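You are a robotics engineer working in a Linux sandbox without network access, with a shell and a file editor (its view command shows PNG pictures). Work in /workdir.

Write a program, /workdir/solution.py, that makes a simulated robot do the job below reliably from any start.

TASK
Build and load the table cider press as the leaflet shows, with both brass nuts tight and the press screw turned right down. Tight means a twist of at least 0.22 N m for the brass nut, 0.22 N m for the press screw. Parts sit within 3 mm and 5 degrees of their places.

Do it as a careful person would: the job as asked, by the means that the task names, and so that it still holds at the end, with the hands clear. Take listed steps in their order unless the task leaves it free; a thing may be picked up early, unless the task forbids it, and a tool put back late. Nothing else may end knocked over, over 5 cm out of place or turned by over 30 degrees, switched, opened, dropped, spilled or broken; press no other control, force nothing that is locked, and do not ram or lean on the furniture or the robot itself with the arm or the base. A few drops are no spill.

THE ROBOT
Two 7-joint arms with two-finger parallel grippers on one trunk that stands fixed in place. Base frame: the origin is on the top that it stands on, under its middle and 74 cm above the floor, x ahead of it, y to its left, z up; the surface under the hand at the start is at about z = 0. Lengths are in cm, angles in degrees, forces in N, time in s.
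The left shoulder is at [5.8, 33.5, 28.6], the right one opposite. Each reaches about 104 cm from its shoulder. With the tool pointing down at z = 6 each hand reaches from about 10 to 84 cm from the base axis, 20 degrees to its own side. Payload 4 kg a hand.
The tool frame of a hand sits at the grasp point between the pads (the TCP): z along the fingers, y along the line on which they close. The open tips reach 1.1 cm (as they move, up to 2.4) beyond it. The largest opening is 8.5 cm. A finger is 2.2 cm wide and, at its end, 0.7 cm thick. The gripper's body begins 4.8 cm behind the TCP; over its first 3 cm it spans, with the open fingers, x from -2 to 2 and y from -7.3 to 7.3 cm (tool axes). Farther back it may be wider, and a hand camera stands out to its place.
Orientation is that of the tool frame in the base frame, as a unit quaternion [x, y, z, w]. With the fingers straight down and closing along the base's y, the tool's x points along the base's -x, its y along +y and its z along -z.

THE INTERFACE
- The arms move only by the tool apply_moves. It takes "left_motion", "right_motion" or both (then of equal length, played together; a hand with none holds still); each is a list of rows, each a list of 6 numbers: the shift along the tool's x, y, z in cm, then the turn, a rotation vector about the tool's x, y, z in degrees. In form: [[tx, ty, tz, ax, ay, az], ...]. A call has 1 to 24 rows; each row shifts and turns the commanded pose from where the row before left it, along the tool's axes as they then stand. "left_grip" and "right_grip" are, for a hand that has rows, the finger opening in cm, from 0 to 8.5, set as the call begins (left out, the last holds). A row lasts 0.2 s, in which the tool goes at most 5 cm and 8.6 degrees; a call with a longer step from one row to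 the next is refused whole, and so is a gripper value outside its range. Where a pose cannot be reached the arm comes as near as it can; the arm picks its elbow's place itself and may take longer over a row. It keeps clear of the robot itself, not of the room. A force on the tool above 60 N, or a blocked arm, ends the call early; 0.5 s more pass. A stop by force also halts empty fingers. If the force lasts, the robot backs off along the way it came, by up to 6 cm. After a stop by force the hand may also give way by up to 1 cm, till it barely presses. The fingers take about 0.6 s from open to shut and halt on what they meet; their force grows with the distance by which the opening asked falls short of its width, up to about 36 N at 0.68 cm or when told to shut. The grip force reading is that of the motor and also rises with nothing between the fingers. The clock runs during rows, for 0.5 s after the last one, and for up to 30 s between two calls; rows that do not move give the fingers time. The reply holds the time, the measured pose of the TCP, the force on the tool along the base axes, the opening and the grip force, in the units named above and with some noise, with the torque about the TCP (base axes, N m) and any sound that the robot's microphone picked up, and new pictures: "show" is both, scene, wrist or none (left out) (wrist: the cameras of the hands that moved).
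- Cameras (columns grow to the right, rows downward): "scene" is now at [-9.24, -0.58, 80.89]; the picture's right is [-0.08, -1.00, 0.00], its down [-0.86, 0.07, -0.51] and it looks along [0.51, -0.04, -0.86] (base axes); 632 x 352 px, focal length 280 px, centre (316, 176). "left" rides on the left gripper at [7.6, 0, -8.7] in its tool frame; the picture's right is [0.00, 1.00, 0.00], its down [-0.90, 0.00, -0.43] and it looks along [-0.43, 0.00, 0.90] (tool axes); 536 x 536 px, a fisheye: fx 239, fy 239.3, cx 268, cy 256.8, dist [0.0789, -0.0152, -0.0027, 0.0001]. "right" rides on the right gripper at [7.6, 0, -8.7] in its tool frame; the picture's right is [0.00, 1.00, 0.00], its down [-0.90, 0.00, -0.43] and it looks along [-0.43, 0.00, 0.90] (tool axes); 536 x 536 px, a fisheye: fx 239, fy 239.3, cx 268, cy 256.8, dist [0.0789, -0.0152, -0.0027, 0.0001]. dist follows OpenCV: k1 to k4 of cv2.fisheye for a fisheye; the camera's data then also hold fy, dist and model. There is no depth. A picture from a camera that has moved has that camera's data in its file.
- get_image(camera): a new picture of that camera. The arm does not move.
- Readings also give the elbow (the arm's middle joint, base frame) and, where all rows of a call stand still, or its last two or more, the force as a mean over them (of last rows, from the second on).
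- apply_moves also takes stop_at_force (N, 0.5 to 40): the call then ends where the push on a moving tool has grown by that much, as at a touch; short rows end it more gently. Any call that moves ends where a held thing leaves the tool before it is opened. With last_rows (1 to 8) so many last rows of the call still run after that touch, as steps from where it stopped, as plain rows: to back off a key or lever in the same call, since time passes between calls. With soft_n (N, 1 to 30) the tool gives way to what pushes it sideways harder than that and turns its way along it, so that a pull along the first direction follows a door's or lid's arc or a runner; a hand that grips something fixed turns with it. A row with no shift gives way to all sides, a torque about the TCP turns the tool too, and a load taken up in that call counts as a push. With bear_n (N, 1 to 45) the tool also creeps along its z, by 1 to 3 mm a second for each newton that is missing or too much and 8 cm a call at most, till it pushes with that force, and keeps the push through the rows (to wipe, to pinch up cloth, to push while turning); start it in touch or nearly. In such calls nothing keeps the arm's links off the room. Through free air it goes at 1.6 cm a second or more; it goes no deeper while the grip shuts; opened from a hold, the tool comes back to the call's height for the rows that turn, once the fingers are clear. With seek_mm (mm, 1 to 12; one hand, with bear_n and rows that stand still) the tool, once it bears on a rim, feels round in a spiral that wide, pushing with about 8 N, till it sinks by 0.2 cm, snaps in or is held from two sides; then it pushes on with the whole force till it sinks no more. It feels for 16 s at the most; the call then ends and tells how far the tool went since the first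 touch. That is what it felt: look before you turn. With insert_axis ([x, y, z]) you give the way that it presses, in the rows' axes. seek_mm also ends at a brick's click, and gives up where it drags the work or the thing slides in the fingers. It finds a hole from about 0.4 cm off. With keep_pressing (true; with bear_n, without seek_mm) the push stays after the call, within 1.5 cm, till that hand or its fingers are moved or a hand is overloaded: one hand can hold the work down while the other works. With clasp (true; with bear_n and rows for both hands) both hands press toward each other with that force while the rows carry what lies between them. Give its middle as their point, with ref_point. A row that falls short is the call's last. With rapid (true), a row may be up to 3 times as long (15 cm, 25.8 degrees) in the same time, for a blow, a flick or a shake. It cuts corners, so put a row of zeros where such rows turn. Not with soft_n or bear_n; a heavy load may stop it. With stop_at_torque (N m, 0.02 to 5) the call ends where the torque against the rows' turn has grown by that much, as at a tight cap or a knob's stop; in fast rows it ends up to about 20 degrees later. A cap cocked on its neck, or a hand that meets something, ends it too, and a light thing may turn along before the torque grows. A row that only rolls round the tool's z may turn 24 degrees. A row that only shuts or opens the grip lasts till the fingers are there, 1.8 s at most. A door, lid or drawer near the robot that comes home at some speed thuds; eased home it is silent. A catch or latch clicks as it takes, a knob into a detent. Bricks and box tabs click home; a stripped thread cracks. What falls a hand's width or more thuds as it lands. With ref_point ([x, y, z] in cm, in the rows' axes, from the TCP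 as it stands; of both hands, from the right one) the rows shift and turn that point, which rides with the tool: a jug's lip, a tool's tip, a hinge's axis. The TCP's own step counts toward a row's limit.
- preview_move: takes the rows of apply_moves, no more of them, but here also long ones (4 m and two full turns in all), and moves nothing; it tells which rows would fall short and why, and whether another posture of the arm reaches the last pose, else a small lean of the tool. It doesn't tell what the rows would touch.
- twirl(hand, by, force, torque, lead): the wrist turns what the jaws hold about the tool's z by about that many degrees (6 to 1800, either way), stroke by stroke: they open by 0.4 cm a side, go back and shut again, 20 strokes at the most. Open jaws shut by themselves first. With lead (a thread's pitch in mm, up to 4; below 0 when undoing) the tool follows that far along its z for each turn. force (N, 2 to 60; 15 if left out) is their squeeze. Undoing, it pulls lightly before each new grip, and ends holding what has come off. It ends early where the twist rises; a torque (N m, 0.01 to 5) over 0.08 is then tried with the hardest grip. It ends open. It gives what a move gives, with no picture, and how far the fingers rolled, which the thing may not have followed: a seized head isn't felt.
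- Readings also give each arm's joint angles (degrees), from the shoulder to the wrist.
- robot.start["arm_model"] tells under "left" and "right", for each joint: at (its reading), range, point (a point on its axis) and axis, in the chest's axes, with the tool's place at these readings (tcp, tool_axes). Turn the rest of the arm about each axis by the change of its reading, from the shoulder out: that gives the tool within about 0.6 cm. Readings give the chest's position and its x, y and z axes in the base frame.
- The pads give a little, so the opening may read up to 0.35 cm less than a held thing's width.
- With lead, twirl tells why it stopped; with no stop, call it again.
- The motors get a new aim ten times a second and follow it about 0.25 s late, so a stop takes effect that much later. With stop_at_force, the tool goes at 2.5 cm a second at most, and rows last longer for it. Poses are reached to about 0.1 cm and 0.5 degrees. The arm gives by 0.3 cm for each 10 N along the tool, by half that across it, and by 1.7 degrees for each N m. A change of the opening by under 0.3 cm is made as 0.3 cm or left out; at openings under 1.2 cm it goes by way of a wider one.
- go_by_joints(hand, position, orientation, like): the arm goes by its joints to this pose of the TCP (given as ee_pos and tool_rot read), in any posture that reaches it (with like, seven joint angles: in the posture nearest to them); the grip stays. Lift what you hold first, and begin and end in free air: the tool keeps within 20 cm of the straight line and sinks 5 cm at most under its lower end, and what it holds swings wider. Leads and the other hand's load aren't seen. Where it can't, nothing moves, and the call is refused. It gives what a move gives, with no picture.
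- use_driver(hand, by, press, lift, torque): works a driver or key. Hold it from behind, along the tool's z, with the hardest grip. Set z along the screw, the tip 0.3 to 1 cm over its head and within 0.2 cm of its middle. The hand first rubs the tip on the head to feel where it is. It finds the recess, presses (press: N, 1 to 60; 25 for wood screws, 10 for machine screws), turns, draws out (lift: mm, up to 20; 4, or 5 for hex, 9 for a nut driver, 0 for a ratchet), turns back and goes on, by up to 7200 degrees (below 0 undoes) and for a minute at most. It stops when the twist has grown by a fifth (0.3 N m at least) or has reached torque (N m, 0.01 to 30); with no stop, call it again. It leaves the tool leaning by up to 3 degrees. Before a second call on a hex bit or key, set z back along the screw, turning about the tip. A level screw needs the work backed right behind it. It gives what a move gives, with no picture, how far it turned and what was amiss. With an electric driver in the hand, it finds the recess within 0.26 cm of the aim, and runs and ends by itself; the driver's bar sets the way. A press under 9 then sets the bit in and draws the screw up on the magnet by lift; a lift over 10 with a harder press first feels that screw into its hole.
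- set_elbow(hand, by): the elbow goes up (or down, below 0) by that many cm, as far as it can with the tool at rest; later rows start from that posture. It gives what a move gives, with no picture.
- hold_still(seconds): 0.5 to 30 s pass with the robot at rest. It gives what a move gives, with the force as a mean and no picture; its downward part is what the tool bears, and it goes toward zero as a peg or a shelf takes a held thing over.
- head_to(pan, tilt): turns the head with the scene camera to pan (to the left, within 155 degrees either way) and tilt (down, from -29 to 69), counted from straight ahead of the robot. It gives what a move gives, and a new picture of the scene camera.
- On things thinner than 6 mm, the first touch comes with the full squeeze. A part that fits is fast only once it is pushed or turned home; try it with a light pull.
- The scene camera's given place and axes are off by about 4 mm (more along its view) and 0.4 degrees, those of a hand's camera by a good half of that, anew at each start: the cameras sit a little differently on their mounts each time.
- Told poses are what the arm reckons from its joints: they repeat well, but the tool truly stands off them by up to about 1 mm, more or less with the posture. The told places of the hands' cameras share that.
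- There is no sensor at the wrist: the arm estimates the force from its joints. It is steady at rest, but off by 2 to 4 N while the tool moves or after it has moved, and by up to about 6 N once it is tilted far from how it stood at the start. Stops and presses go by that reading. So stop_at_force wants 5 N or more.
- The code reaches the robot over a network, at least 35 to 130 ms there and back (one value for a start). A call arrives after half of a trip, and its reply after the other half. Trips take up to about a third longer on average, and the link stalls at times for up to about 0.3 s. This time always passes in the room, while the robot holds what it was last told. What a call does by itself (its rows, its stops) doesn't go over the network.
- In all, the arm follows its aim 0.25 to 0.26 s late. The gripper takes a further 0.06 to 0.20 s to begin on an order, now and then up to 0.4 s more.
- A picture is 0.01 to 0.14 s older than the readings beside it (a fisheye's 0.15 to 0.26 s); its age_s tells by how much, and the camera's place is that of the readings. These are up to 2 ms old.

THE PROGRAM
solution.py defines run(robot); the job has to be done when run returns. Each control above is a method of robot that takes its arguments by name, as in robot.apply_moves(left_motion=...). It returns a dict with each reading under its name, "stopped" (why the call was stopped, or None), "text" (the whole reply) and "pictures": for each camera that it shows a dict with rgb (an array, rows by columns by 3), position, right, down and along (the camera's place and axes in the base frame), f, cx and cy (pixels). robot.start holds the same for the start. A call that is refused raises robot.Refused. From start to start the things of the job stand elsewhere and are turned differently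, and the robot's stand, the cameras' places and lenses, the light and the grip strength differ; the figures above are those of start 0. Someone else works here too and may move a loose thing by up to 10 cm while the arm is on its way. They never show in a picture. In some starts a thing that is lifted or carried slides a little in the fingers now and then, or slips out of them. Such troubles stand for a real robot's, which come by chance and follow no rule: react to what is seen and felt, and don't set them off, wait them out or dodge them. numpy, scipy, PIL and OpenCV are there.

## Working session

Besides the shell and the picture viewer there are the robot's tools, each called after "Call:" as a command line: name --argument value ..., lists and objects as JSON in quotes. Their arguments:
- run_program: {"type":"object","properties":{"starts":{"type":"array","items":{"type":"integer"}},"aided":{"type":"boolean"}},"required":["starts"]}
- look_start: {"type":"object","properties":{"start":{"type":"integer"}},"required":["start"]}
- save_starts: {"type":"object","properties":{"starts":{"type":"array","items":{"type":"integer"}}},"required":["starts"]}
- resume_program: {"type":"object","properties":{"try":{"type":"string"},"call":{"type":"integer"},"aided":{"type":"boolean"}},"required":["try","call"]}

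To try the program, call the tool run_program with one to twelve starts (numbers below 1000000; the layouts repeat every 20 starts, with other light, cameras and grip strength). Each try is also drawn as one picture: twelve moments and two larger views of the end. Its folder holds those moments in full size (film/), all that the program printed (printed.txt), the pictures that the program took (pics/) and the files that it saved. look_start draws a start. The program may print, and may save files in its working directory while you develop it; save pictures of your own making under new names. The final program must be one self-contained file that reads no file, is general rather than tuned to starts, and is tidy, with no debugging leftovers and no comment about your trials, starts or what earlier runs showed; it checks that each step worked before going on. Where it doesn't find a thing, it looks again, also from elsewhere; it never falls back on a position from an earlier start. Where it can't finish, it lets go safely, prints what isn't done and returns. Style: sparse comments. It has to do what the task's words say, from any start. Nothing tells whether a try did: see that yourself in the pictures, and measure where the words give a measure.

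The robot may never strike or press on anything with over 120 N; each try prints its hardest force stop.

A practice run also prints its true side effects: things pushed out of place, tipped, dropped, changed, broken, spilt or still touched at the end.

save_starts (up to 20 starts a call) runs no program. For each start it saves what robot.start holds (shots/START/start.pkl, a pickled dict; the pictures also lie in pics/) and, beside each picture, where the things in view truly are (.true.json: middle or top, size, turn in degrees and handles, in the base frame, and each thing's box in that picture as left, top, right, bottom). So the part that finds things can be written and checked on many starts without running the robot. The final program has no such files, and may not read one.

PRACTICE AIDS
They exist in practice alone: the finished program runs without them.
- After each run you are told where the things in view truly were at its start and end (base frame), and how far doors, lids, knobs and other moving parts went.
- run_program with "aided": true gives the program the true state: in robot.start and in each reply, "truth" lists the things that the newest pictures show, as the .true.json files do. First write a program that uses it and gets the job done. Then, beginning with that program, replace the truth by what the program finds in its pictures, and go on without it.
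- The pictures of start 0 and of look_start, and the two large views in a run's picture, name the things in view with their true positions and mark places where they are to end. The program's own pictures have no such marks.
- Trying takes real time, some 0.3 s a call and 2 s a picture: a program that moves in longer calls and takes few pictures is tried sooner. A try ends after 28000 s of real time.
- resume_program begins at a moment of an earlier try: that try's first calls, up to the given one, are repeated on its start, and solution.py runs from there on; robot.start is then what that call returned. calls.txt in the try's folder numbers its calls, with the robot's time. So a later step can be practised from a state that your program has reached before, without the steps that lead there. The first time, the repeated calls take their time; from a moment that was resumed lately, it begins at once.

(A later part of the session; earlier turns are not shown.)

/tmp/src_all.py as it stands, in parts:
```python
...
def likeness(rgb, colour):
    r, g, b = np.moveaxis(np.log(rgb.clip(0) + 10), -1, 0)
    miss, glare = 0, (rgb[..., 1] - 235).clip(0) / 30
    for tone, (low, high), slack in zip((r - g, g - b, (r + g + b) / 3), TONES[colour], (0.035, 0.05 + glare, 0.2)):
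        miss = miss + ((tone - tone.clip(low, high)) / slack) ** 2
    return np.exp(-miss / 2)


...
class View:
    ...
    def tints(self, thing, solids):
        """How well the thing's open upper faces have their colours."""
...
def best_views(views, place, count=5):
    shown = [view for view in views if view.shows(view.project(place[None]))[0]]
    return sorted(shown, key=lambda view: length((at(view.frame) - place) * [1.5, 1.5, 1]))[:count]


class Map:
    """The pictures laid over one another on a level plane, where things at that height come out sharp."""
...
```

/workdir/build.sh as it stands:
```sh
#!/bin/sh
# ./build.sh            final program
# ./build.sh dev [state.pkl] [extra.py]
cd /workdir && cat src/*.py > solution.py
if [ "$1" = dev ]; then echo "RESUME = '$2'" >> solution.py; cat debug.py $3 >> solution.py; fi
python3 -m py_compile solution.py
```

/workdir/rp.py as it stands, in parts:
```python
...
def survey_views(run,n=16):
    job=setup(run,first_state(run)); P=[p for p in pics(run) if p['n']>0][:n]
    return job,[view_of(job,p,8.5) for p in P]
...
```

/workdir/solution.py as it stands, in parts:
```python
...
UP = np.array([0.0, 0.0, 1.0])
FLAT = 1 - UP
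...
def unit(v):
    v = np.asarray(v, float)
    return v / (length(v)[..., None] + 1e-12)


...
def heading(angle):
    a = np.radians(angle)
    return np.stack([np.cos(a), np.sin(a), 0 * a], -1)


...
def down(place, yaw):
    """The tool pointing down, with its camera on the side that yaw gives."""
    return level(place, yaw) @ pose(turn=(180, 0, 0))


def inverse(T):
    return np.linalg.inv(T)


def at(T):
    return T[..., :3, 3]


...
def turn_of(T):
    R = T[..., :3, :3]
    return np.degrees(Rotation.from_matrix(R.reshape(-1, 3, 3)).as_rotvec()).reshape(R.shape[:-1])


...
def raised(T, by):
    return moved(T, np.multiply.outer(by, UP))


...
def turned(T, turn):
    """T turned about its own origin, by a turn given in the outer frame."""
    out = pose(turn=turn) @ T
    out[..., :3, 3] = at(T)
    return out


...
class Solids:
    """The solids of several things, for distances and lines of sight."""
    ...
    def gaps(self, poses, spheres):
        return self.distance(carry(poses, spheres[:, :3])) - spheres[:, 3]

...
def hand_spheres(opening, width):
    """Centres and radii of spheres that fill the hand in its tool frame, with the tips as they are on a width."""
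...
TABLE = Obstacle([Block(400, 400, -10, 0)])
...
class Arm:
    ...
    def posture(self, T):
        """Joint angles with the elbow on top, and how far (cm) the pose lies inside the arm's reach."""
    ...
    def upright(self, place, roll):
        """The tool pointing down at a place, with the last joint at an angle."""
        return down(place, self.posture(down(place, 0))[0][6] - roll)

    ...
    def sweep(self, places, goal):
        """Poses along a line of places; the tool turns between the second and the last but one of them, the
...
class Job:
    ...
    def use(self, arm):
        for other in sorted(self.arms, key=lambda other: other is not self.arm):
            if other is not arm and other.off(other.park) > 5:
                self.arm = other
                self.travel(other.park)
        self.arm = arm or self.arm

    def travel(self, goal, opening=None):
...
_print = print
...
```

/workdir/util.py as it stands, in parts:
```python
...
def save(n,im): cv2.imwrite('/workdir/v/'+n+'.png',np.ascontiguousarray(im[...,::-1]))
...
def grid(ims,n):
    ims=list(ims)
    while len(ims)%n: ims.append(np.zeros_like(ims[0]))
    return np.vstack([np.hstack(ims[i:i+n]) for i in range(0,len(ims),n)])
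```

View /workdir/v/a.png

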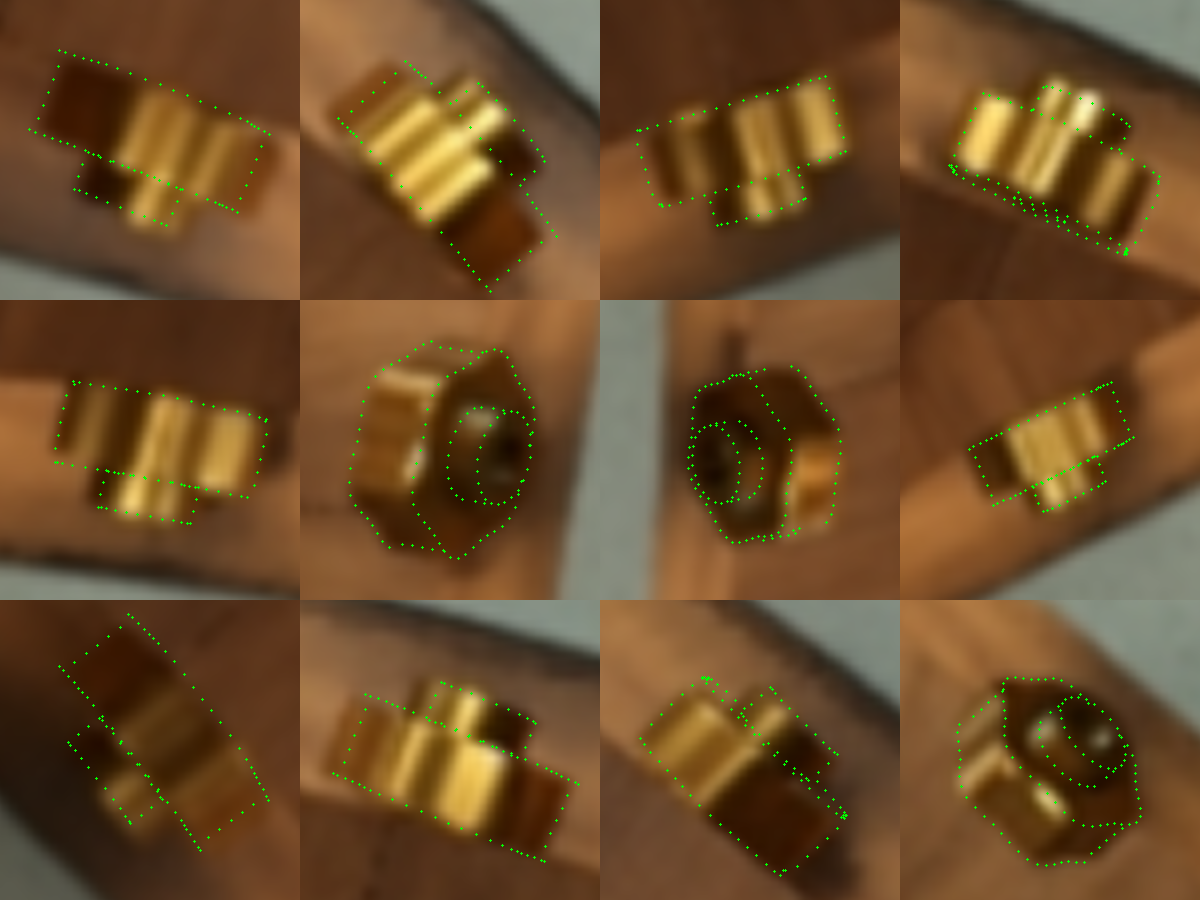

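```bash
cd /workdir; cat > y6.py <<'E'
from rp import *
ims=[]
for run,n in (('016_start66',None),('016_start64',None),('016_start67',None),('016_start61',None)):
    job,V=survey_views(run); W=job.world
    m=Map(V,1.8,4,['brass'],(np.array([35,18]),30))
    ims.append(cv2.resize((np.dstack([m.tints['brass']]*3)*255).astype('u1'),(400,400)))
    v=best_views(V,np.array([35,25,2.]),1)[0]
    ims.append(cv2.resize(v.rgb.astype('u1'),(400,400)))
    ims.append(cv2.resize((np.dstack([likeness(v.rgb,'brass')]*3)*255).astype('u1'),(400,400)))
save('a',grid(ims,3))
E
python3 y6.py
```

```text
(no output)
```

View /workdir/v/a.png

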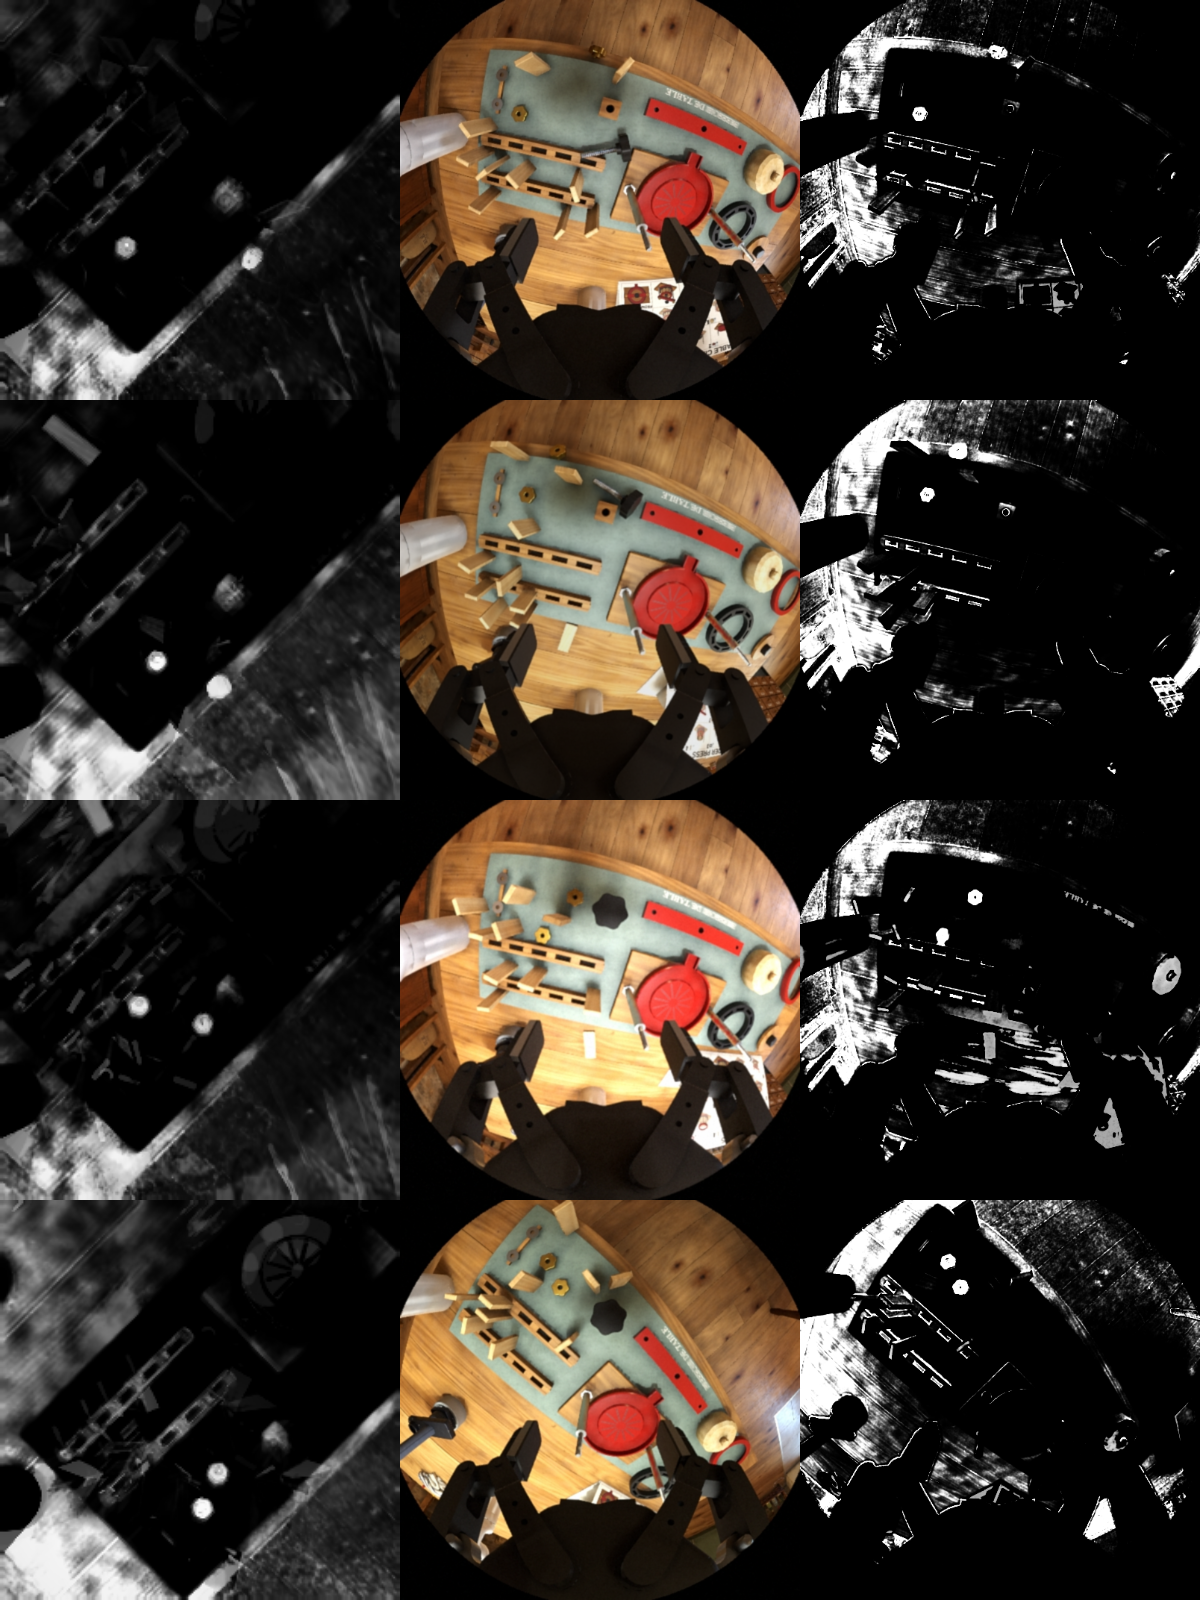

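```bash
cd /workdir; cat > x10.py <<'E'
def experiment(job):
    W=job.world; job.planner.unseen=[]; rng=np.random.default_rng(int(abs(job.robot.start['left_ee_pos'][0])*1000)); out=[]
    job.use(job.arms[0]); job.use(job.arms[1])
    for arm in job.arms[::-1]:
        job.use(arm); side=np.sign(arm.shoulder[1])
        job.travel(arm.upright(np.array([30,15*side,30]),0),4.8)
        around=Solids([t for t in W.things if t.shape is not TABLE],bulk=True); n=0
        while n<130:
            c=[arm.shoulder*FLAT,np.zeros(3),arm.shoulder*[1,-1,0]][rng.choice([0,0,1,1,1,2])]
            p=c+rng.uniform(6,20)*heading(rng.uniform(-100,100))+UP*rng.choice([rng.uniform(2.5,8),rng.uniform(8,30)])
            T=turned(down(p,rng.uniform(0,360)),rng.uniform(0,50)*heading(rng.uniform(0,360)))
            q,room=arm.posture(T); gap=around.gaps(T,hand_spheres(4.8,4.8)).min()
            if not(room>-2.5 and abs(q[6])<155 and -2<gap<5): continue
            via=raised(T,6); 
            path=arm.sweep([at(arm.T),at(arm.T)+[0,0,.1],at(via)+8*unit((p-c)*FLAT),at(T)],T)
            k=np.unique(np.linspace(0,len(path)-1,20).round().astype(int)); P=path[k]; st=inverse(P[:-1])@P[1:]
            rows=np.hstack([at(st),turn_of(st)]); n+=1
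            try: r=job.robot.r.preview_move(**{arm.side+'_motion':rows.tolist()}); txt=r['text']
            except Exception as e: txt='REFUSED '+str(e)
            out.append((arm.side,T,float(room),float(gap),len(rows),txt,P))
    pickle.dump(out,open('prev.pkl','wb'))
    for o in out[:6]: _print(o[2:6])
E
./build.sh dev "" x10.py; tail -3 solution.py | cut -c1-80
```

```text
            out.append((arm.side,T,float(room),float(gap),len(rows),txt,P))
    pickle.dump(out,open('prev.pkl','wb'))
    for o in out[:6]: _print(o[2:6])
```

Call:
run_program --starts '[9,29]' --aided true

```text
start 9: the program ran to its end; ended at 45 s after 267 calls; force stops 0; side effects: none; picture: runs/017_start9/film.png
truly, at the start (base frame, cm): slotted foot ring middle [54.4, -34.1, 2.3], turned 47.0 degrees; press stave middle [35.9, -17.8, 6.2], turned 30.0 degrees; press stave middle [25.7, -3.5, 6.2], turned -16.0 degrees; press stave middle [18.1, 27.3, 6.2], turned 58.0 degrees; press stave middle [12.9, 18.7, 6.2], turned -108.0 degrees; press stave middle [34.6, 28.7, 6.2], turned 6.0 degrees; press stave middle [10.3, 2.0, 1.1], turned 45.0 degrees; press stave middle [13.9, 37.8, 0.5], turned -173.0 degrees; press stave middle [25.2, 22.9, 6.2], turned 80.0 degrees; press stave middle [20.7, 12.4, 6.2], turned 95.0 degrees; press stave middle [5.2, 16.4, 6.2], turned -138.0 degrees; top hoop middle [84.6, -32.1, 2.2], turned -112.0 degrees; apple pulp bag middle [71.8, -10.8, 5.2], turned 108.0 degrees; pressing plate middle [67.1, -44.5, 3.2], turned 134.0 degrees; cross beam middle [54.8, 3.9, 2.2], turned 135.0 degrees; washer middle [25.1, 33.6, 2.2], turned 135.0 degrees
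truly, at the end (base frame, cm): slotted foot ring middle [54.4, -34.1, 2.3], turned 47.0 degrees; press stave middle [35.9, -17.8, 6.2], turned 30.0 degrees; press stave middle [25.7, -3.5, 6.2], turned -16.0 degrees; press stave middle [18.1, 27.3, 6.2], turned 58.0 degrees; press stave middle [12.9, 18.7, 6.2], turned -108.0 degrees; press stave middle [34.6, 28.7, 6.2], turned 6.0 degrees; press stave middle [10.3, 2.0, 1.1], turned 45.0 degrees; press stave middle [13.9, 37.8, 0.5], turned -173.0 degrees; press stave middle [25.2, 22.9, 6.2], turned 80.0 degrees; press stave middle [20.7, 12.4, 6.2], turned 95.0 degrees; press stave middle [5.2, 16.4, 6.2], turned -138.0 degrees; top hoop middle [84.6, -32.1, 2.2], turned -112.0 degrees; apple pulp bag middle [71.8, -10.8, 5.2], turned 108.0 degrees; pressing plate middle [67.1, -44.5, 3.2], turned 134.0 degrees; cross beam middle [54.8, 3.9, 2.2], turned 135.0 degrees; washer middle [25.1, 33.6, 2.2], turned 135.0 degrees
(5.8393586584431585, 3.55544241738661, 19, 'every row is in reach')
(3.779103529849227, 2.579013609846905, 19, 'every row is in reach')
(-0.8069964467060622, -0.282906119760474, 19, 'every row is in reach')
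(2.12168653742565, -1.7629623967646473, 19, 'every row is in reach')
(-1.3652556806359453, -0.719800319666487, 19, 'every row is in reach')
(-1.50837658721139, 1.1339043301288818, 19, 'every row is in reach')

start 29: the program ran to its end; ended at 37 s after 267 calls; force stops 0; side effects: none; picture: runs/017_start29/film.png
truly, at the start (base frame, cm): slotted foot ring middle [54.4, -34.1, 2.3], turned 47.0 degrees; press stave middle [35.9, -17.8, 6.2], turned 30.0 degrees; press stave middle [25.7, -3.5, 6.2], turned -16.0 degrees; press stave middle [18.1, 27.3, 6.2], turned 58.0 degrees; press stave middle [12.9, 18.7, 6.2], turned -108.0 degrees; press stave middle [34.6, 28.7, 6.2], turned 6.0 degrees; press stave middle [10.3, 2.0, 1.1], turned 45.0 degrees; press stave middle [13.9, 37.8, 0.5], turned -173.0 degrees; press stave middle [25.2, 22.9, 6.2], turned 80.0 degrees; press stave middle [20.7, 12.4, 6.2], turned 95.0 degrees; press stave middle [5.2, 16.4, 6.2], turned -138.0 degrees; top hoop middle [84.6, -32.1, 2.2], turned -112.0 degrees; apple pulp bag middle [71.8, -10.8, 5.2], turned 108.0 degrees; pressing plate middle [67.1, -44.5, 3.2], turned 134.0 degrees; cross beam middle [54.8, 3.9, 2.2], turned 135.0 degrees; washer middle [25.1, 33.6, 2.2], turned 135.0 degrees
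truly, at the end (base frame, cm): slotted foot ring middle [54.4, -34.1, 2.3], turned 47.0 degrees; press stave middle [35.9, -17.8, 6.2], turned 30.0 degrees; press stave middle [25.7, -3.5, 6.2], turned -16.0 degrees; press stave middle [18.1, 27.3, 6.2], turned 58.0 degrees; press stave middle [12.9, 18.7, 6.2], turned -108.0 degrees; press stave middle [34.6, 28.7, 6.2], turned 6.0 degrees; press stave middle [10.3, 2.0, 1.1], turned 45.0 degrees; press stave middle [13.9, 37.8, 0.5], turned -173.0 degrees; press stave middle [25.2, 22.9, 6.2], turned 80.0 degrees; press stave middle [20.7, 12.4, 6.2], turned 95.0 degrees; press stave middle [5.2, 16.4, 6.2], turned -138.0 degrees; top hoop middle [84.6, -32.1, 2.2], turned -112.0 degrees; apple pulp bag middle [71.8, -10.8, 5.2], turned 108.0 degrees; pressing plate middle [67.1, -44.5, 3.2], turned 134.0 degrees; cross beam middle [54.8, 3.9, 2.2], turned 135.0 degrees; washer middle [25.1, 33.6, 2.2], turned 135.0 degrees
(1.067864294685016, 0.9330283017550434, 19, "left hand would fall short: row 17 (row 17: the arm would meet the robot's body; short by 1.4 cm and 6.0 degrees; another posture of the arm reaches the last pose)")
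(-1.25089242252038, 2.926688009992186, 19, 'left hand would fall short: row 11, 12, 13 (row 11: joint 4 at its end (1 is at the shoulder); short by 1.4 cm and 1.0 degrees; another posture of the arm reaches the last pose)')
(2.821682461792186, 3.4177574577097722, 19, 'every row is in reach')
(0.4504908174518647, -0.22086576413328896, 19, "left hand would fall short: row 15, 16, 17, 18, 19 (row 15: the arm would meet the robot's body; short by 1.5 cm and 12.0 degrees; no clear posture reaches the last pose from here; it does with the tool turned by [-12.0, -1.0, -8.0] degrees about the base axes)")
(0.9260971772543556, 3.7941584337195264, 19, 'every row is in reach')
(2.3017576966864475, 4.05067007897104, 19, 'every row is in reach')
```

```bash
cd /workdir && ls && wc -l src/* && cat build.sh && cat src/10_geometry.py src/20_shapes.py src/25_kit.py
```

```text
__pycache__
ba.py
build.sh
c1.py
c10.py
c11.py
c12.py
c13.py
c14.py
c15.py
c2.py
c3.py
c4.py
c5.py
c6.py
c7.py
c8.py
c9.py
cal0.pkl
caml.pkl
cams.pkl
d.pkl
data.py
debug.py
dev.py
ed.py
inst.pkl
lib0.py
lib1.py
m1.py
m2.py
m3.py
m4.py
meas.py
mock.py
mont.py
mos.py
old
pics
rp.py
runs
s1.py
s2.py
s3.py
s4.py
s5.py
s6.py
shots
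show.py
solution.py
src
start0
t1.py
t2.py
t3.py
t4.py
t5.py
util.py
v
x1.py
x10.py
x2.py
x3.py
x4.py
x5.py
x6.py
x7.py
x8.py
x9.py
xl.py
xt.py
y1.py
y2.py
y3.py
y4.py
y5.py
y6.py
  133 src/10_geometry.py
  205 src/20_shapes.py
   70 src/25_kit.py
  277 src/30_vision.py
  203 src/40_world.py
  175 src/50_arm.py
  220 src/60_plan.py
  374 src/70_job.py
 1657 total
#!/bin/sh
# ./build.sh            final program
# ./build.sh dev [state.pkl] [extra.py]
cd /workdir && cat src/*.py > solution.py
if [ "$1" = dev ]; then echo "RESUME = '$2'" >> solution.py; cat debug.py $3 >> solution.py; fi
python3 -m py_compile solution.py
"""Builds and loads the table cider press. Lengths are in cm, angles in degrees, poses are 4x4 matrices."""
import collections
import functools
import itertools
import operator

import cv2
import numpy as np
from scipy.spatial.transform import Rotation

UP = np.array([0.0, 0.0, 1.0])
FLAT = 1 - UP
first = operator.itemgetter(0)


class Trouble(Exception):
    """A step did not work out. What stands round the place, if one is given, may have changed."""

    def __init__(self, what, place=None):
        super().__init__(what)
        self.place = place


# ---------------------------------------------------------------- geometry

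def length(v):
    return np.sqrt(np.einsum('...i,...i', v, v))


def unit(v):
    v = np.asarray(v, float)
    return v / (length(v)[..., None] + 1e-12)


def wrap(angle, period=360):
    return (angle + period / 2) % period - period / 2


def heading(angle):
    a = np.radians(angle)
    return np.stack([np.cos(a), np.sin(a), 0 * a], -1)


def bearing(v):
    return np.degrees(np.arctan2(v[..., 1], v[..., 0]))


def pose(shift=(0, 0, 0), turn=(0, 0, 0)):
    shift, turn = np.broadcast_arrays(np.asarray(shift, float), np.asarray(turn, float))
    T = np.zeros(shift.shape[:-1] + (4, 4))
    T[..., :3, :3] = Rotation.from_rotvec(np.radians(turn).reshape(-1, 3)).as_matrix().reshape(T[..., :3, :3].shape)
    T[..., :3, 3] = shift
    T[..., 3, 3] = 1
    return T


def spin(angle):
    return pose(turn=np.multiply.outer(angle, UP))


def pitch(angle):
    return pose(turn=np.multiply.outer(angle, [0, 1, 0]))


def level(place, yaw=0):
    return pose(place) @ spin(yaw)


def down(place, yaw):
    """The tool pointing down, with its camera on the side that yaw gives."""
    return level(place, yaw) @ pose(turn=(180, 0, 0))


def inverse(T):
    return np.linalg.inv(T)


def at(T):
    return T[..., :3, 3]


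def axis(T, i):
    return T[..., :3, i]


def turn_of(T):
    R = T[..., :3, :3]
    return np.degrees(Rotation.from_matrix(R.reshape(-1, 3, 3)).as_rotvec()).reshape(R.shape[:-1])


def carry(T, points):
    return points @ np.swapaxes(T[..., :3, :3], -1, -2) + T[..., None, :3, 3]


def moved(T, by):
    T = np.array(np.broadcast_to(T, np.broadcast_shapes(T.shape[:-2], np.shape(by)[:-1]) + (4, 4)))
    T[..., :3, 3] += by
    return T


def raised(T, by):
    return moved(T, np.multiply.outer(by, UP))


def angle_between(a, b):
    return np.degrees(np.arctan2(length(np.cross(a, b)), (a * b).sum(-1)))


def swing(a, b):
    """The shortest turn from direction a to direction b."""
    return unit(np.cross(a, b)) * angle_between(a, b)[..., None]


def turned(T, turn):
    """T turned about its own origin, by a turn given in the outer frame."""
    out = pose(turn=turn) @ T
    out[..., :3, 3] = at(T)
    return out


def lean(T):
    return angle_between(axis(T, 2), UP)


def between(a, b):
    turn = turn_of(b @ inverse(a))
    share = np.linspace(0, 1, int(max(length(at(b) - at(a)), length(turn) / 2)) + 2)[:, None]
    return moved(turned(a, share * turn), share * (at(b) - at(a)))


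def mesh(*ranges):
    return np.array(list(itertools.product(*ranges)), float)


# ---------------------------------------------------------------- shapes

class Block:
    """An upright solid. It shows edges where it has a colour."""

    def __init__(self, long, wide, low, high, colour=None, x=0):
        self.half = np.array([long, wide, high - low]) / 2
        self.middle = np.array([x, 0, (low + high) / 2])
        self.low, self.high, self.colour = low, high, colour
        self.radius, self.bore, self.lobes = 1e3, 0, 0

    def outline(self, gap):
        sides = []
        for i, out in enumerate(heading(np.arange(4) * 90)):
            n = max(2, round(2 * self.half[1 - i % 2] / gap))
            along = np.outer(np.linspace(-1, 1, n + 2)[1:-1], np.cross(UP, out))
            sides.append(((out + along) * self.half, np.tile(out, (n, 1))))
        return [np.vstack(part) for part in zip(*sides)]

    def edges(self, gap):
        """Rows of a point, the edge's direction and the normals of the two faces that meet there."""
        rim, out = self.outline(gap)
        rows = [stack(rim + way * self.half[2], np.cross(UP, out), out, way) for way in (UP, -UP)]
        return np.vstack(rows + self.uprights(gap)) + stack(self.middle, 0, 0, 0)

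    def uprights(self, gap):
        return [stack([x * self.half[0], y * self.half[1], 0] + self.rungs(gap), UP, [x, 0, 0], [0, y, 0])
                for x in (-1, 1) for y in (-1, 1)]

    def rungs(self, gap):
        return np.outer(np.linspace(-1, 1, int(2 * self.half[2] / gap) + 2)[1:-1], UP * self.half[2])

    def patches(self, gap):
        """Rows of a point on a face and the face's normal."""
        rim, out = self.outline(2 * gap)
        inset = 0.45 * (self.half[:2].min() - self.bore)
        rows = [stack(rim - inset * out + way * self.half[2], way) for way in (UP, -UP)]
        rows += [stack(rim + rung, out) for rung in self.rungs(min(2.5, 1.9 * self.half[2]))]
        return np.vstack(rows) + stack(self.middle, 0)


class Drum(Block):
    def __init__(self, radius, low, high, colour=None, bore=0, lobes=0, x=0):
        super().__init__(2 * radius, 2 * radius, low, high, colour, x)
        self.radius, self.bore, self.lobes = radius, bore, lobes

    def outline(self, gap):
        n = 6 * max(2, round(self.radius / gap))
        angle = (np.arange(n) + 0.5) * 360 / n
        rim = [heading(a) * (self.radius - self.lobes * np.sin(np.radians(3 * a)) ** 2)[:, None]
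               for a in (angle, angle + 0.1)]
        return rim[0], unit(np.cross(rim[1] - rim[0], UP))

    def uprights(self, gap):
        return [mark(Drum(self.bore, 0, self.half[2]), gap)] if self.bore else []


def stack(*columns):
    return np.stack(np.broadcast_arrays(*[np.zeros(3) + c for c in columns]), -2)


def mark(hole, gap, T=np.eye(4)):
    """The edge of a hole in a top face."""
    rim, out = hole.outline(gap)
    return stack(carry(T, rim + [hole.middle[0], 0, hole.high]), np.cross(UP, out) @ T[:3, :3].T, UP, UP)


def table_of(solids):
    return np.array([[*s.middle, *s.half, s.radius, s.bore, s.lobes] for s in solids])


def skin(solids):
    return np.vstack([s.outline(0.8)[0] + s.middle + z * UP for s in solids
                      for z in np.linspace(-s.half[2], s.half[2], int(2 * s.half[2]) + 2)])


class Obstacle:
    """Solids as they are seen and, where that differs, the bulk that they take up."""

    def __init__(self, solids, bulk=None):
        self.seen, self.bulk = table_of(solids), table_of(bulk or solids)


class Shape(Obstacle):
    """A kind of thing that can be found in pictures. It looks alike in so many turns about z (0: in all).
    A grip is a point, the bearing on which the jaws close, the width, how far the tips reach past it and a cost."""

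    def __init__(self, name, solids, gap, bulk=None, count=1, turns=0, marks=(), rests=((0, 0, 0),), grips=()):
        super().__init__(solids, bulk)
        self.name, self.gap, self.count, self.turns, self.grips = name, gap, count, turns, grips
        self.rests = pose(turn=rests)
        shown = [s for s in solids if s.colour]
        self.edges = np.vstack([s.edges(gap) for s in shown] + list(marks))
        patches = [s.patches(gap) for s in shown]
        self.patches = np.vstack(patches)
        self.colours = np.repeat([s.colour for s in shown], [len(p) for p in patches])
        self.flanks = np.array([[*(s.middle + rung), s.radius - s.lobes / 2, side] for s in shown if s.radius < 1e3
                                for rung in s.rungs(gap) for side in (-1, 1)]).reshape(-1, 5)
        self.hull = skin(bulk or solids)
        self.middle = (self.hull.min(0) + self.hull.max(0)) / 2
        self.size = length(self.hull - self.middle).max()

    def seen_from(self, eye):
        """Edge points, their directions and whether they face an eye given in the shape's own frame."""
        point, direction, one, other = np.moveaxis(self.edges, 1, 0)
        ray = unit(eye[..., None, :] - point)
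        facing = np.maximum((ray * one).sum(-1), (ray * other).sum(-1)) > 0.05
        middle, radius, side = self.flanks[:, :3], self.flanks[:, 3], self.flanks[:, 4]
        ray = eye[..., None, :] - middle
        away = length(ray[..., :2])
        touch = np.degrees(np.arccos(np.minimum(radius / (away + 1e-9), 1)))
        flank = middle + radius[:, None] * heading(bearing(ray) + side * touch)
        points = np.concatenate([np.broadcast_to(point, facing.shape + (3,)), flank], -2)
        directions = np.vstack([direction, np.tile(UP, (len(middle), 1))])
        return points, directions, np.concatenate([facing, away > radius + 0.25 * abs(ray[..., 2])], -1)


class Thing:
    """A shape at a pose. It moves along with what it is on: another thing or a hand."""

    def __init__(self, shape, T, flat=False, trust=1, on=None):
        self.shape, self.local, self.flat, self.trust, self.on = shape, T, flat, trust, on

    @property
    def T(self):
        return self.on.T @ self.local if self.on else self.local

    @T.setter
    def T(self, T):
        self.local = inverse(self.on.T) @ T if self.on else T

    def attach(self, on):
        self.on, self.T = on, self.T

    @property
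    def middle(self):
        return carry(self.T, self.shape.middle[None])[0]

    @property
    def hull(self):
        return carry(self.T, self.shape.hull)


class Solids:
    """The solids of several things, for distances and lines of sight."""

    def __init__(self, things, bulk=False):
        tables = [thing.shape.bulk if bulk else thing.shape.seen for thing in things]
        table = np.vstack(tables)
        inward = np.repeat(inverse(np.array([thing.T for thing in things])), [len(t) for t in tables], 0)
        self.inward, self.half = moved(inward, -table[:, :3]), table[:, None, 3:6]
        self.radius, self.bore, self.lobes = table[:, 6:].T[..., None]

    def distance(self, points, beyond=12):
        flat = points.reshape(-1, 3)
        middle = (flat.min(0) + flat.max(0)) / 2
        outside = (abs(carry(self.inward, middle[None])) - self.half).clip(0)
        near = length(outside)[:, 0] < length(flat - middle).max() + beyond
        q = carry(self.inward[near], flat)
        d = abs(q) - self.half[near]
        out = length(q[..., :2])
        drum = self.radius[near, 0] < 1e3
        d[drum, :, 0] = np.maximum(out - self.radius[near], np.where(self.bore[near], self.bore[near] - out, -9))[drum]
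        d[drum, :, 1] = -9
        return (length(d.clip(0)) + d.max(-1).clip(max=0)).min(0, initial=beyond).reshape(points.shape[:-1])

    def gaps(self, poses, spheres):
        return self.distance(carry(poses, spheres[:, :3])) - spheres[:, 3]

    def hides(self, points, eye):
        start = carry(self.inward, points)
        way = carry(self.inward, eye[None]) - start + 1e-9
        ends = [(sign * (self.half - 0.02) - start) / way for sign in (-1, 1)]
        a, b, c = [(u[..., :2] * v[..., :2]).sum(-1) for u, v in ((way, way), (start, way), (start, start))]
        outer, inner = [np.sqrt((b * b - a * (c - r * r)).clip(0)) / a
                        for r in (self.radius - self.lobes - 0.02, self.bore + 0.02)]
        enter = np.maximum(np.minimum(*ends).max(-1), -b / a - outer).clip(0)
        leave = np.minimum(np.maximum(*ends).min(-1), -b / a + outer).clip(max=1)
        hollow = (np.minimum(leave, -b / a + inner) - np.maximum(enter, -b / a - inner)).clip(0)
        return (leave - enter - hollow > 0.002).any(0)


def finger_tip(opening):
    return np.sqrt(5.714 ** 2 - (opening / 2 - 0.492) ** 2) - 3.234


def finger_outlines(opening):
    """Corners of the convex pieces of the gripper that its own camera sees, in the tool frame."""
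    y, z = opening / 2, finger_tip(opening)
    pieces = ([(1.15, y, z), (1.15, y + 0.75, z), (1.15, y, z - 3.9), (0.9, y + 1.4, z - 1.7), (0.9, y + 2, z - 3.9)],
              [(2, y + 0.2, z - 3.9), (2, y + 1.6, z - 3.6), (1.4, y + 3.3, z - 4.5), (2, 9, -4.5), (2, 0.5, -7)],
              [(4, 0, -6.5), (2, 0, -6), (2, 9, -6), (4, 9, -9), (4, 0, -9)])
    return [np.vstack([np.multiply(piece, [x, side, 1]) for x in (-1, 1)]) for piece in pieces for side in (-1, 1)]


def hand_spheres(opening, width):
    """Centres and radii of spheres that fill the hand in its tool frame, with the tips as they are on a width."""
    y, z = opening / 2, finger_tip(width)
    half = [(x, y + 0.37, z - back, 0.37) for x in (-0.78, 0, 0.78) for back in (0.37, 1, 1.6)]
    half += [(x, y + out, z - back, r) for x in (-0.5, 0.5) for out, back, r in ((0.65, 2.5, 0.7), (1.7, 5.3, 2))]
    half += [(0, y + 1.2, z - 3.7, 1.25), (0, y / 2 + 2.6, -4.6, 2.2), (0, 4.1 + 0.28 * y, -6.7, 2.5),
             (0, 1.8, -6.7, 2.5), (5.5, 2, -15.2, 3.7)]
    middle = [(0, 0, z - 5.4, 1.6), (5, 0, -9.5, 2.9), (8.3, 0, -10, 3.2), (0, 0, -11, 4.8)]
    return np.vstack([half, np.multiply(half, [1, -1, 1, 1]), middle, [(0, 0, -back, 5.2) for back in (16, 21, 26, 31)]])


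# ---------------------------------------------------------------- the kit

def grips(bearings, height, width, bite, radius=0, cost=0):
    return [(radius * heading(a) + height * UP, a, width, bite, cost) for a in np.array(bearings, float)]


MAT_TOP, STICK_TOP, POST = 1.2, 2.0, 11.0
SLOTS = spin(np.arange(10) * 36) @ pose((6.65, 0, 0))
ROUND = np.arange(0, 180, 15)

POSTS = [Drum(0.77, 1.8, 15.6, 'steel', x=x) for x in (-POST, POST)]
STUDS = [Drum(0.36, 15.6, 20.1, 'steel', x=x) for x in (-POST, POST)]
TRAY = [Drum(9.23, 1.8, 3.92, 'red', bore=8.78), Drum(8.78, 1.8, 2.4), Block(25.6, 17, 0, 1.7, 'wood')]
BASE = Shape('base', TRAY + POSTS + STUDS, 0.7, turns=2,
             bulk=TRAY + POSTS + STUDS + [Drum(5.35, 2.4, 2.95), Block(3, 25, 1.8, 3.5)])
MAT = Shape('mat', [Block(93.7, 35, 0.95, 1.05, 'teal')], 2, bulk=[Block(93.7, 35, 0, MAT_TOP)], turns=2)
RACK = Shape('rack', [Block(27.1, 2.77, 0, 2.05, 'wood')], 0.8, count=2, turns=2,
             marks=[mark(Block(3.17, 1.05, 0, 2.05, x=5.12 * i), 0.6) for i in range(-2, 3)])
STICK = Obstacle([Block(10, 0.9, MAT_TOP, STICK_TOP)])
HOLDER = Shape('screw holder', [Block(3.38, 3.38, 0, 3.92, 'wood')], 0.4, turns=4, marks=[mark(Drum(0.66, 0, 3.92), 0.4)])

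RING = Shape('foot ring', [Drum(7.99, 0, 2.14, 'black', bore=5.69)], 0.7, turns=10,
             marks=[mark(Block(0.95, 3.06, 0, 2.14, x=-0.04), 0.6, T) for T in SLOTS],
             grips=grips(range(18, 360, 36), 1.65, 2.39, 0.55, 6.87))
STAVE = Shape('stave', [Block(0.91, 3, 0.17, 9.83, 'pale')], 0.3, bulk=[Block(0.9, 3, 0, 10)], count=10, turns=2,
              rests=[(0, 0, 0), (0, 90, 0), (90, 0, 0)],
              grips=[(z * UP, a, width, 1, z == 5) for z in (1, 5, 9) for a, width in ((0, 0.92), (90, 3))])
HOOP = Shape('top hoop', [Drum(7.8, 0, 1.97, 'red', bore=6.11)], 0.7, grips=grips(range(0, 360, 15), 1.3, 1.76, 0.65, 6.97))
BAG = Shape('pulp bag', [Drum(5.35, 0.33, 5.1, 'pale'), Drum(0.96, 6, 7.86, 'pale')], 0.6,
            bulk=[Drum(5.5, 0, 6), Drum(1.05, 6, 7.9)], grips=grips(ROUND, 7, 2.09, 0.65))
PLATE = Shape('pressing plate', [Drum(5.88, 0, 1.4, 'wood'), Drum(2.06, 2, 3.6, 'black')], 0.5,
              bulk=[Drum(5.9, 0, 2), Drum(2.06, 2, 3.9)], grips=grips(ROUND, 3.1, 4.12, 0.7))
BEAM = Shape('beam', [Block(25.34, 3.39, 0, 1.84, 'red')], 0.5, bulk=[Block(25.4, 3.4, 0, 2)], turns=2,
             marks=[mark(Drum(r, 0, 1.84, x=x), 0.2) for r, x in ((0.41, -POST), (0.6, 0), (0.41, POST))],
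             grips=[(np.array([x, 0, 1]), 90, 3.4, 0.7, abs(x)) for x in (0, -3, 3)])
WASHER = Shape('washer', [Drum(1.32, 0.1, 0.38, 'steel', bore=0.385)], 0.2, bulk=[Drum(1.3, 0, 0.4, bore=0.45)], count=2,
               grips=grips(ROUND, 0.2, 2.6, 0.55))
NUT = Shape('brass nut', [Drum(1.625, 0.55, 1.74, 'brass', bore=0.44, lobes=0.174), Drum(0.72, 0, 0.55, 'brass', bore=0.44)], 0.2,
            count=2, turns=6, rests=[(0, 0, 0), (90, 0, 0), (180, 0, 0)],
            grips=grips((30, 90, 150), 1, 2.93, 0.65) + grips((0, 60, 120), 1, 3.2, 0.65, cost=2))
SCREW = Shape('press screw', [Drum(2.72, 7.72, 9.24, 'black', lobes=0.29), Drum(1.1, 6.88, 7.72),
                              Drum(0.46, 0, 6.88, 'steel')], 0.3, turns=6, rests=[(0, 0, 0), (76, 0, 0)],
              bulk=[Drum(2.78, 7.7, 9.27), Drum(1.1, 6.9, 7.7), Drum(0.5, 0, 6.9)],
              grips=grips(ROUND, 8.5, 5.56, 0.8) + grips(ROUND, 5.5, 1, 0.9, cost=3))

FIXTURES = BASE, RACK, HOLDER
PARTS = RING, HOOP, BAG, PLATE, BEAM, STAVE, SCREW, NUT, WASHER

# A step names the part, what takes it and where, how far above that it enters and from how high it may be let go.
Step = collections.namedtuple('Step', 'shape on places turns entry drop')
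STEPS = [Step(RING, BASE, [pose(2.4 * UP)], 10, 1.5, 0.8),
         Step(STAVE, RING, SLOTS, 2, 2.2, 0.6),
         Step(HOOP, RING, [pose(8.4 * UP)], 24, 1.6, 0.2),
         Step(BAG, BASE, [pose(2.95 * UP)], 24, 9.85, 0.2),
         Step(PLATE, HOOP, [pose(-1.85 * UP)], 24, 3.85, 0.2),
         Step(BEAM, BASE, [pose(15.6 * UP)], 2, 4.5, 0.2),
         Step(WASHER, BASE, pose([(-POST, 0, 17.6), (POST, 0, 17.6)]), 24, 2.5, 1.1),
         Step(NUT, BASE, pose([(-POST, 0, 18.7), (POST, 0, 18.7)]), 24, 1.4, 0.2),
         Step(SCREW, BEAM, [pose(-1.8 * UP)], 24, 3.8, 1.1)]

# The pitch (mm) of a thread, and the height over the base at which its part is home.
THREADS = {NUT: (1.25, 18), SCREW: (1.7, 12.8)}
TORQUE = 0.4


def alike(shape, turns):
    poses = list(spin(np.arange(turns) * 360 / turns))
    return poses + [T @ pose(10 * UP, (180, 0, 0)) for T in poses if shape is STAVE]
```

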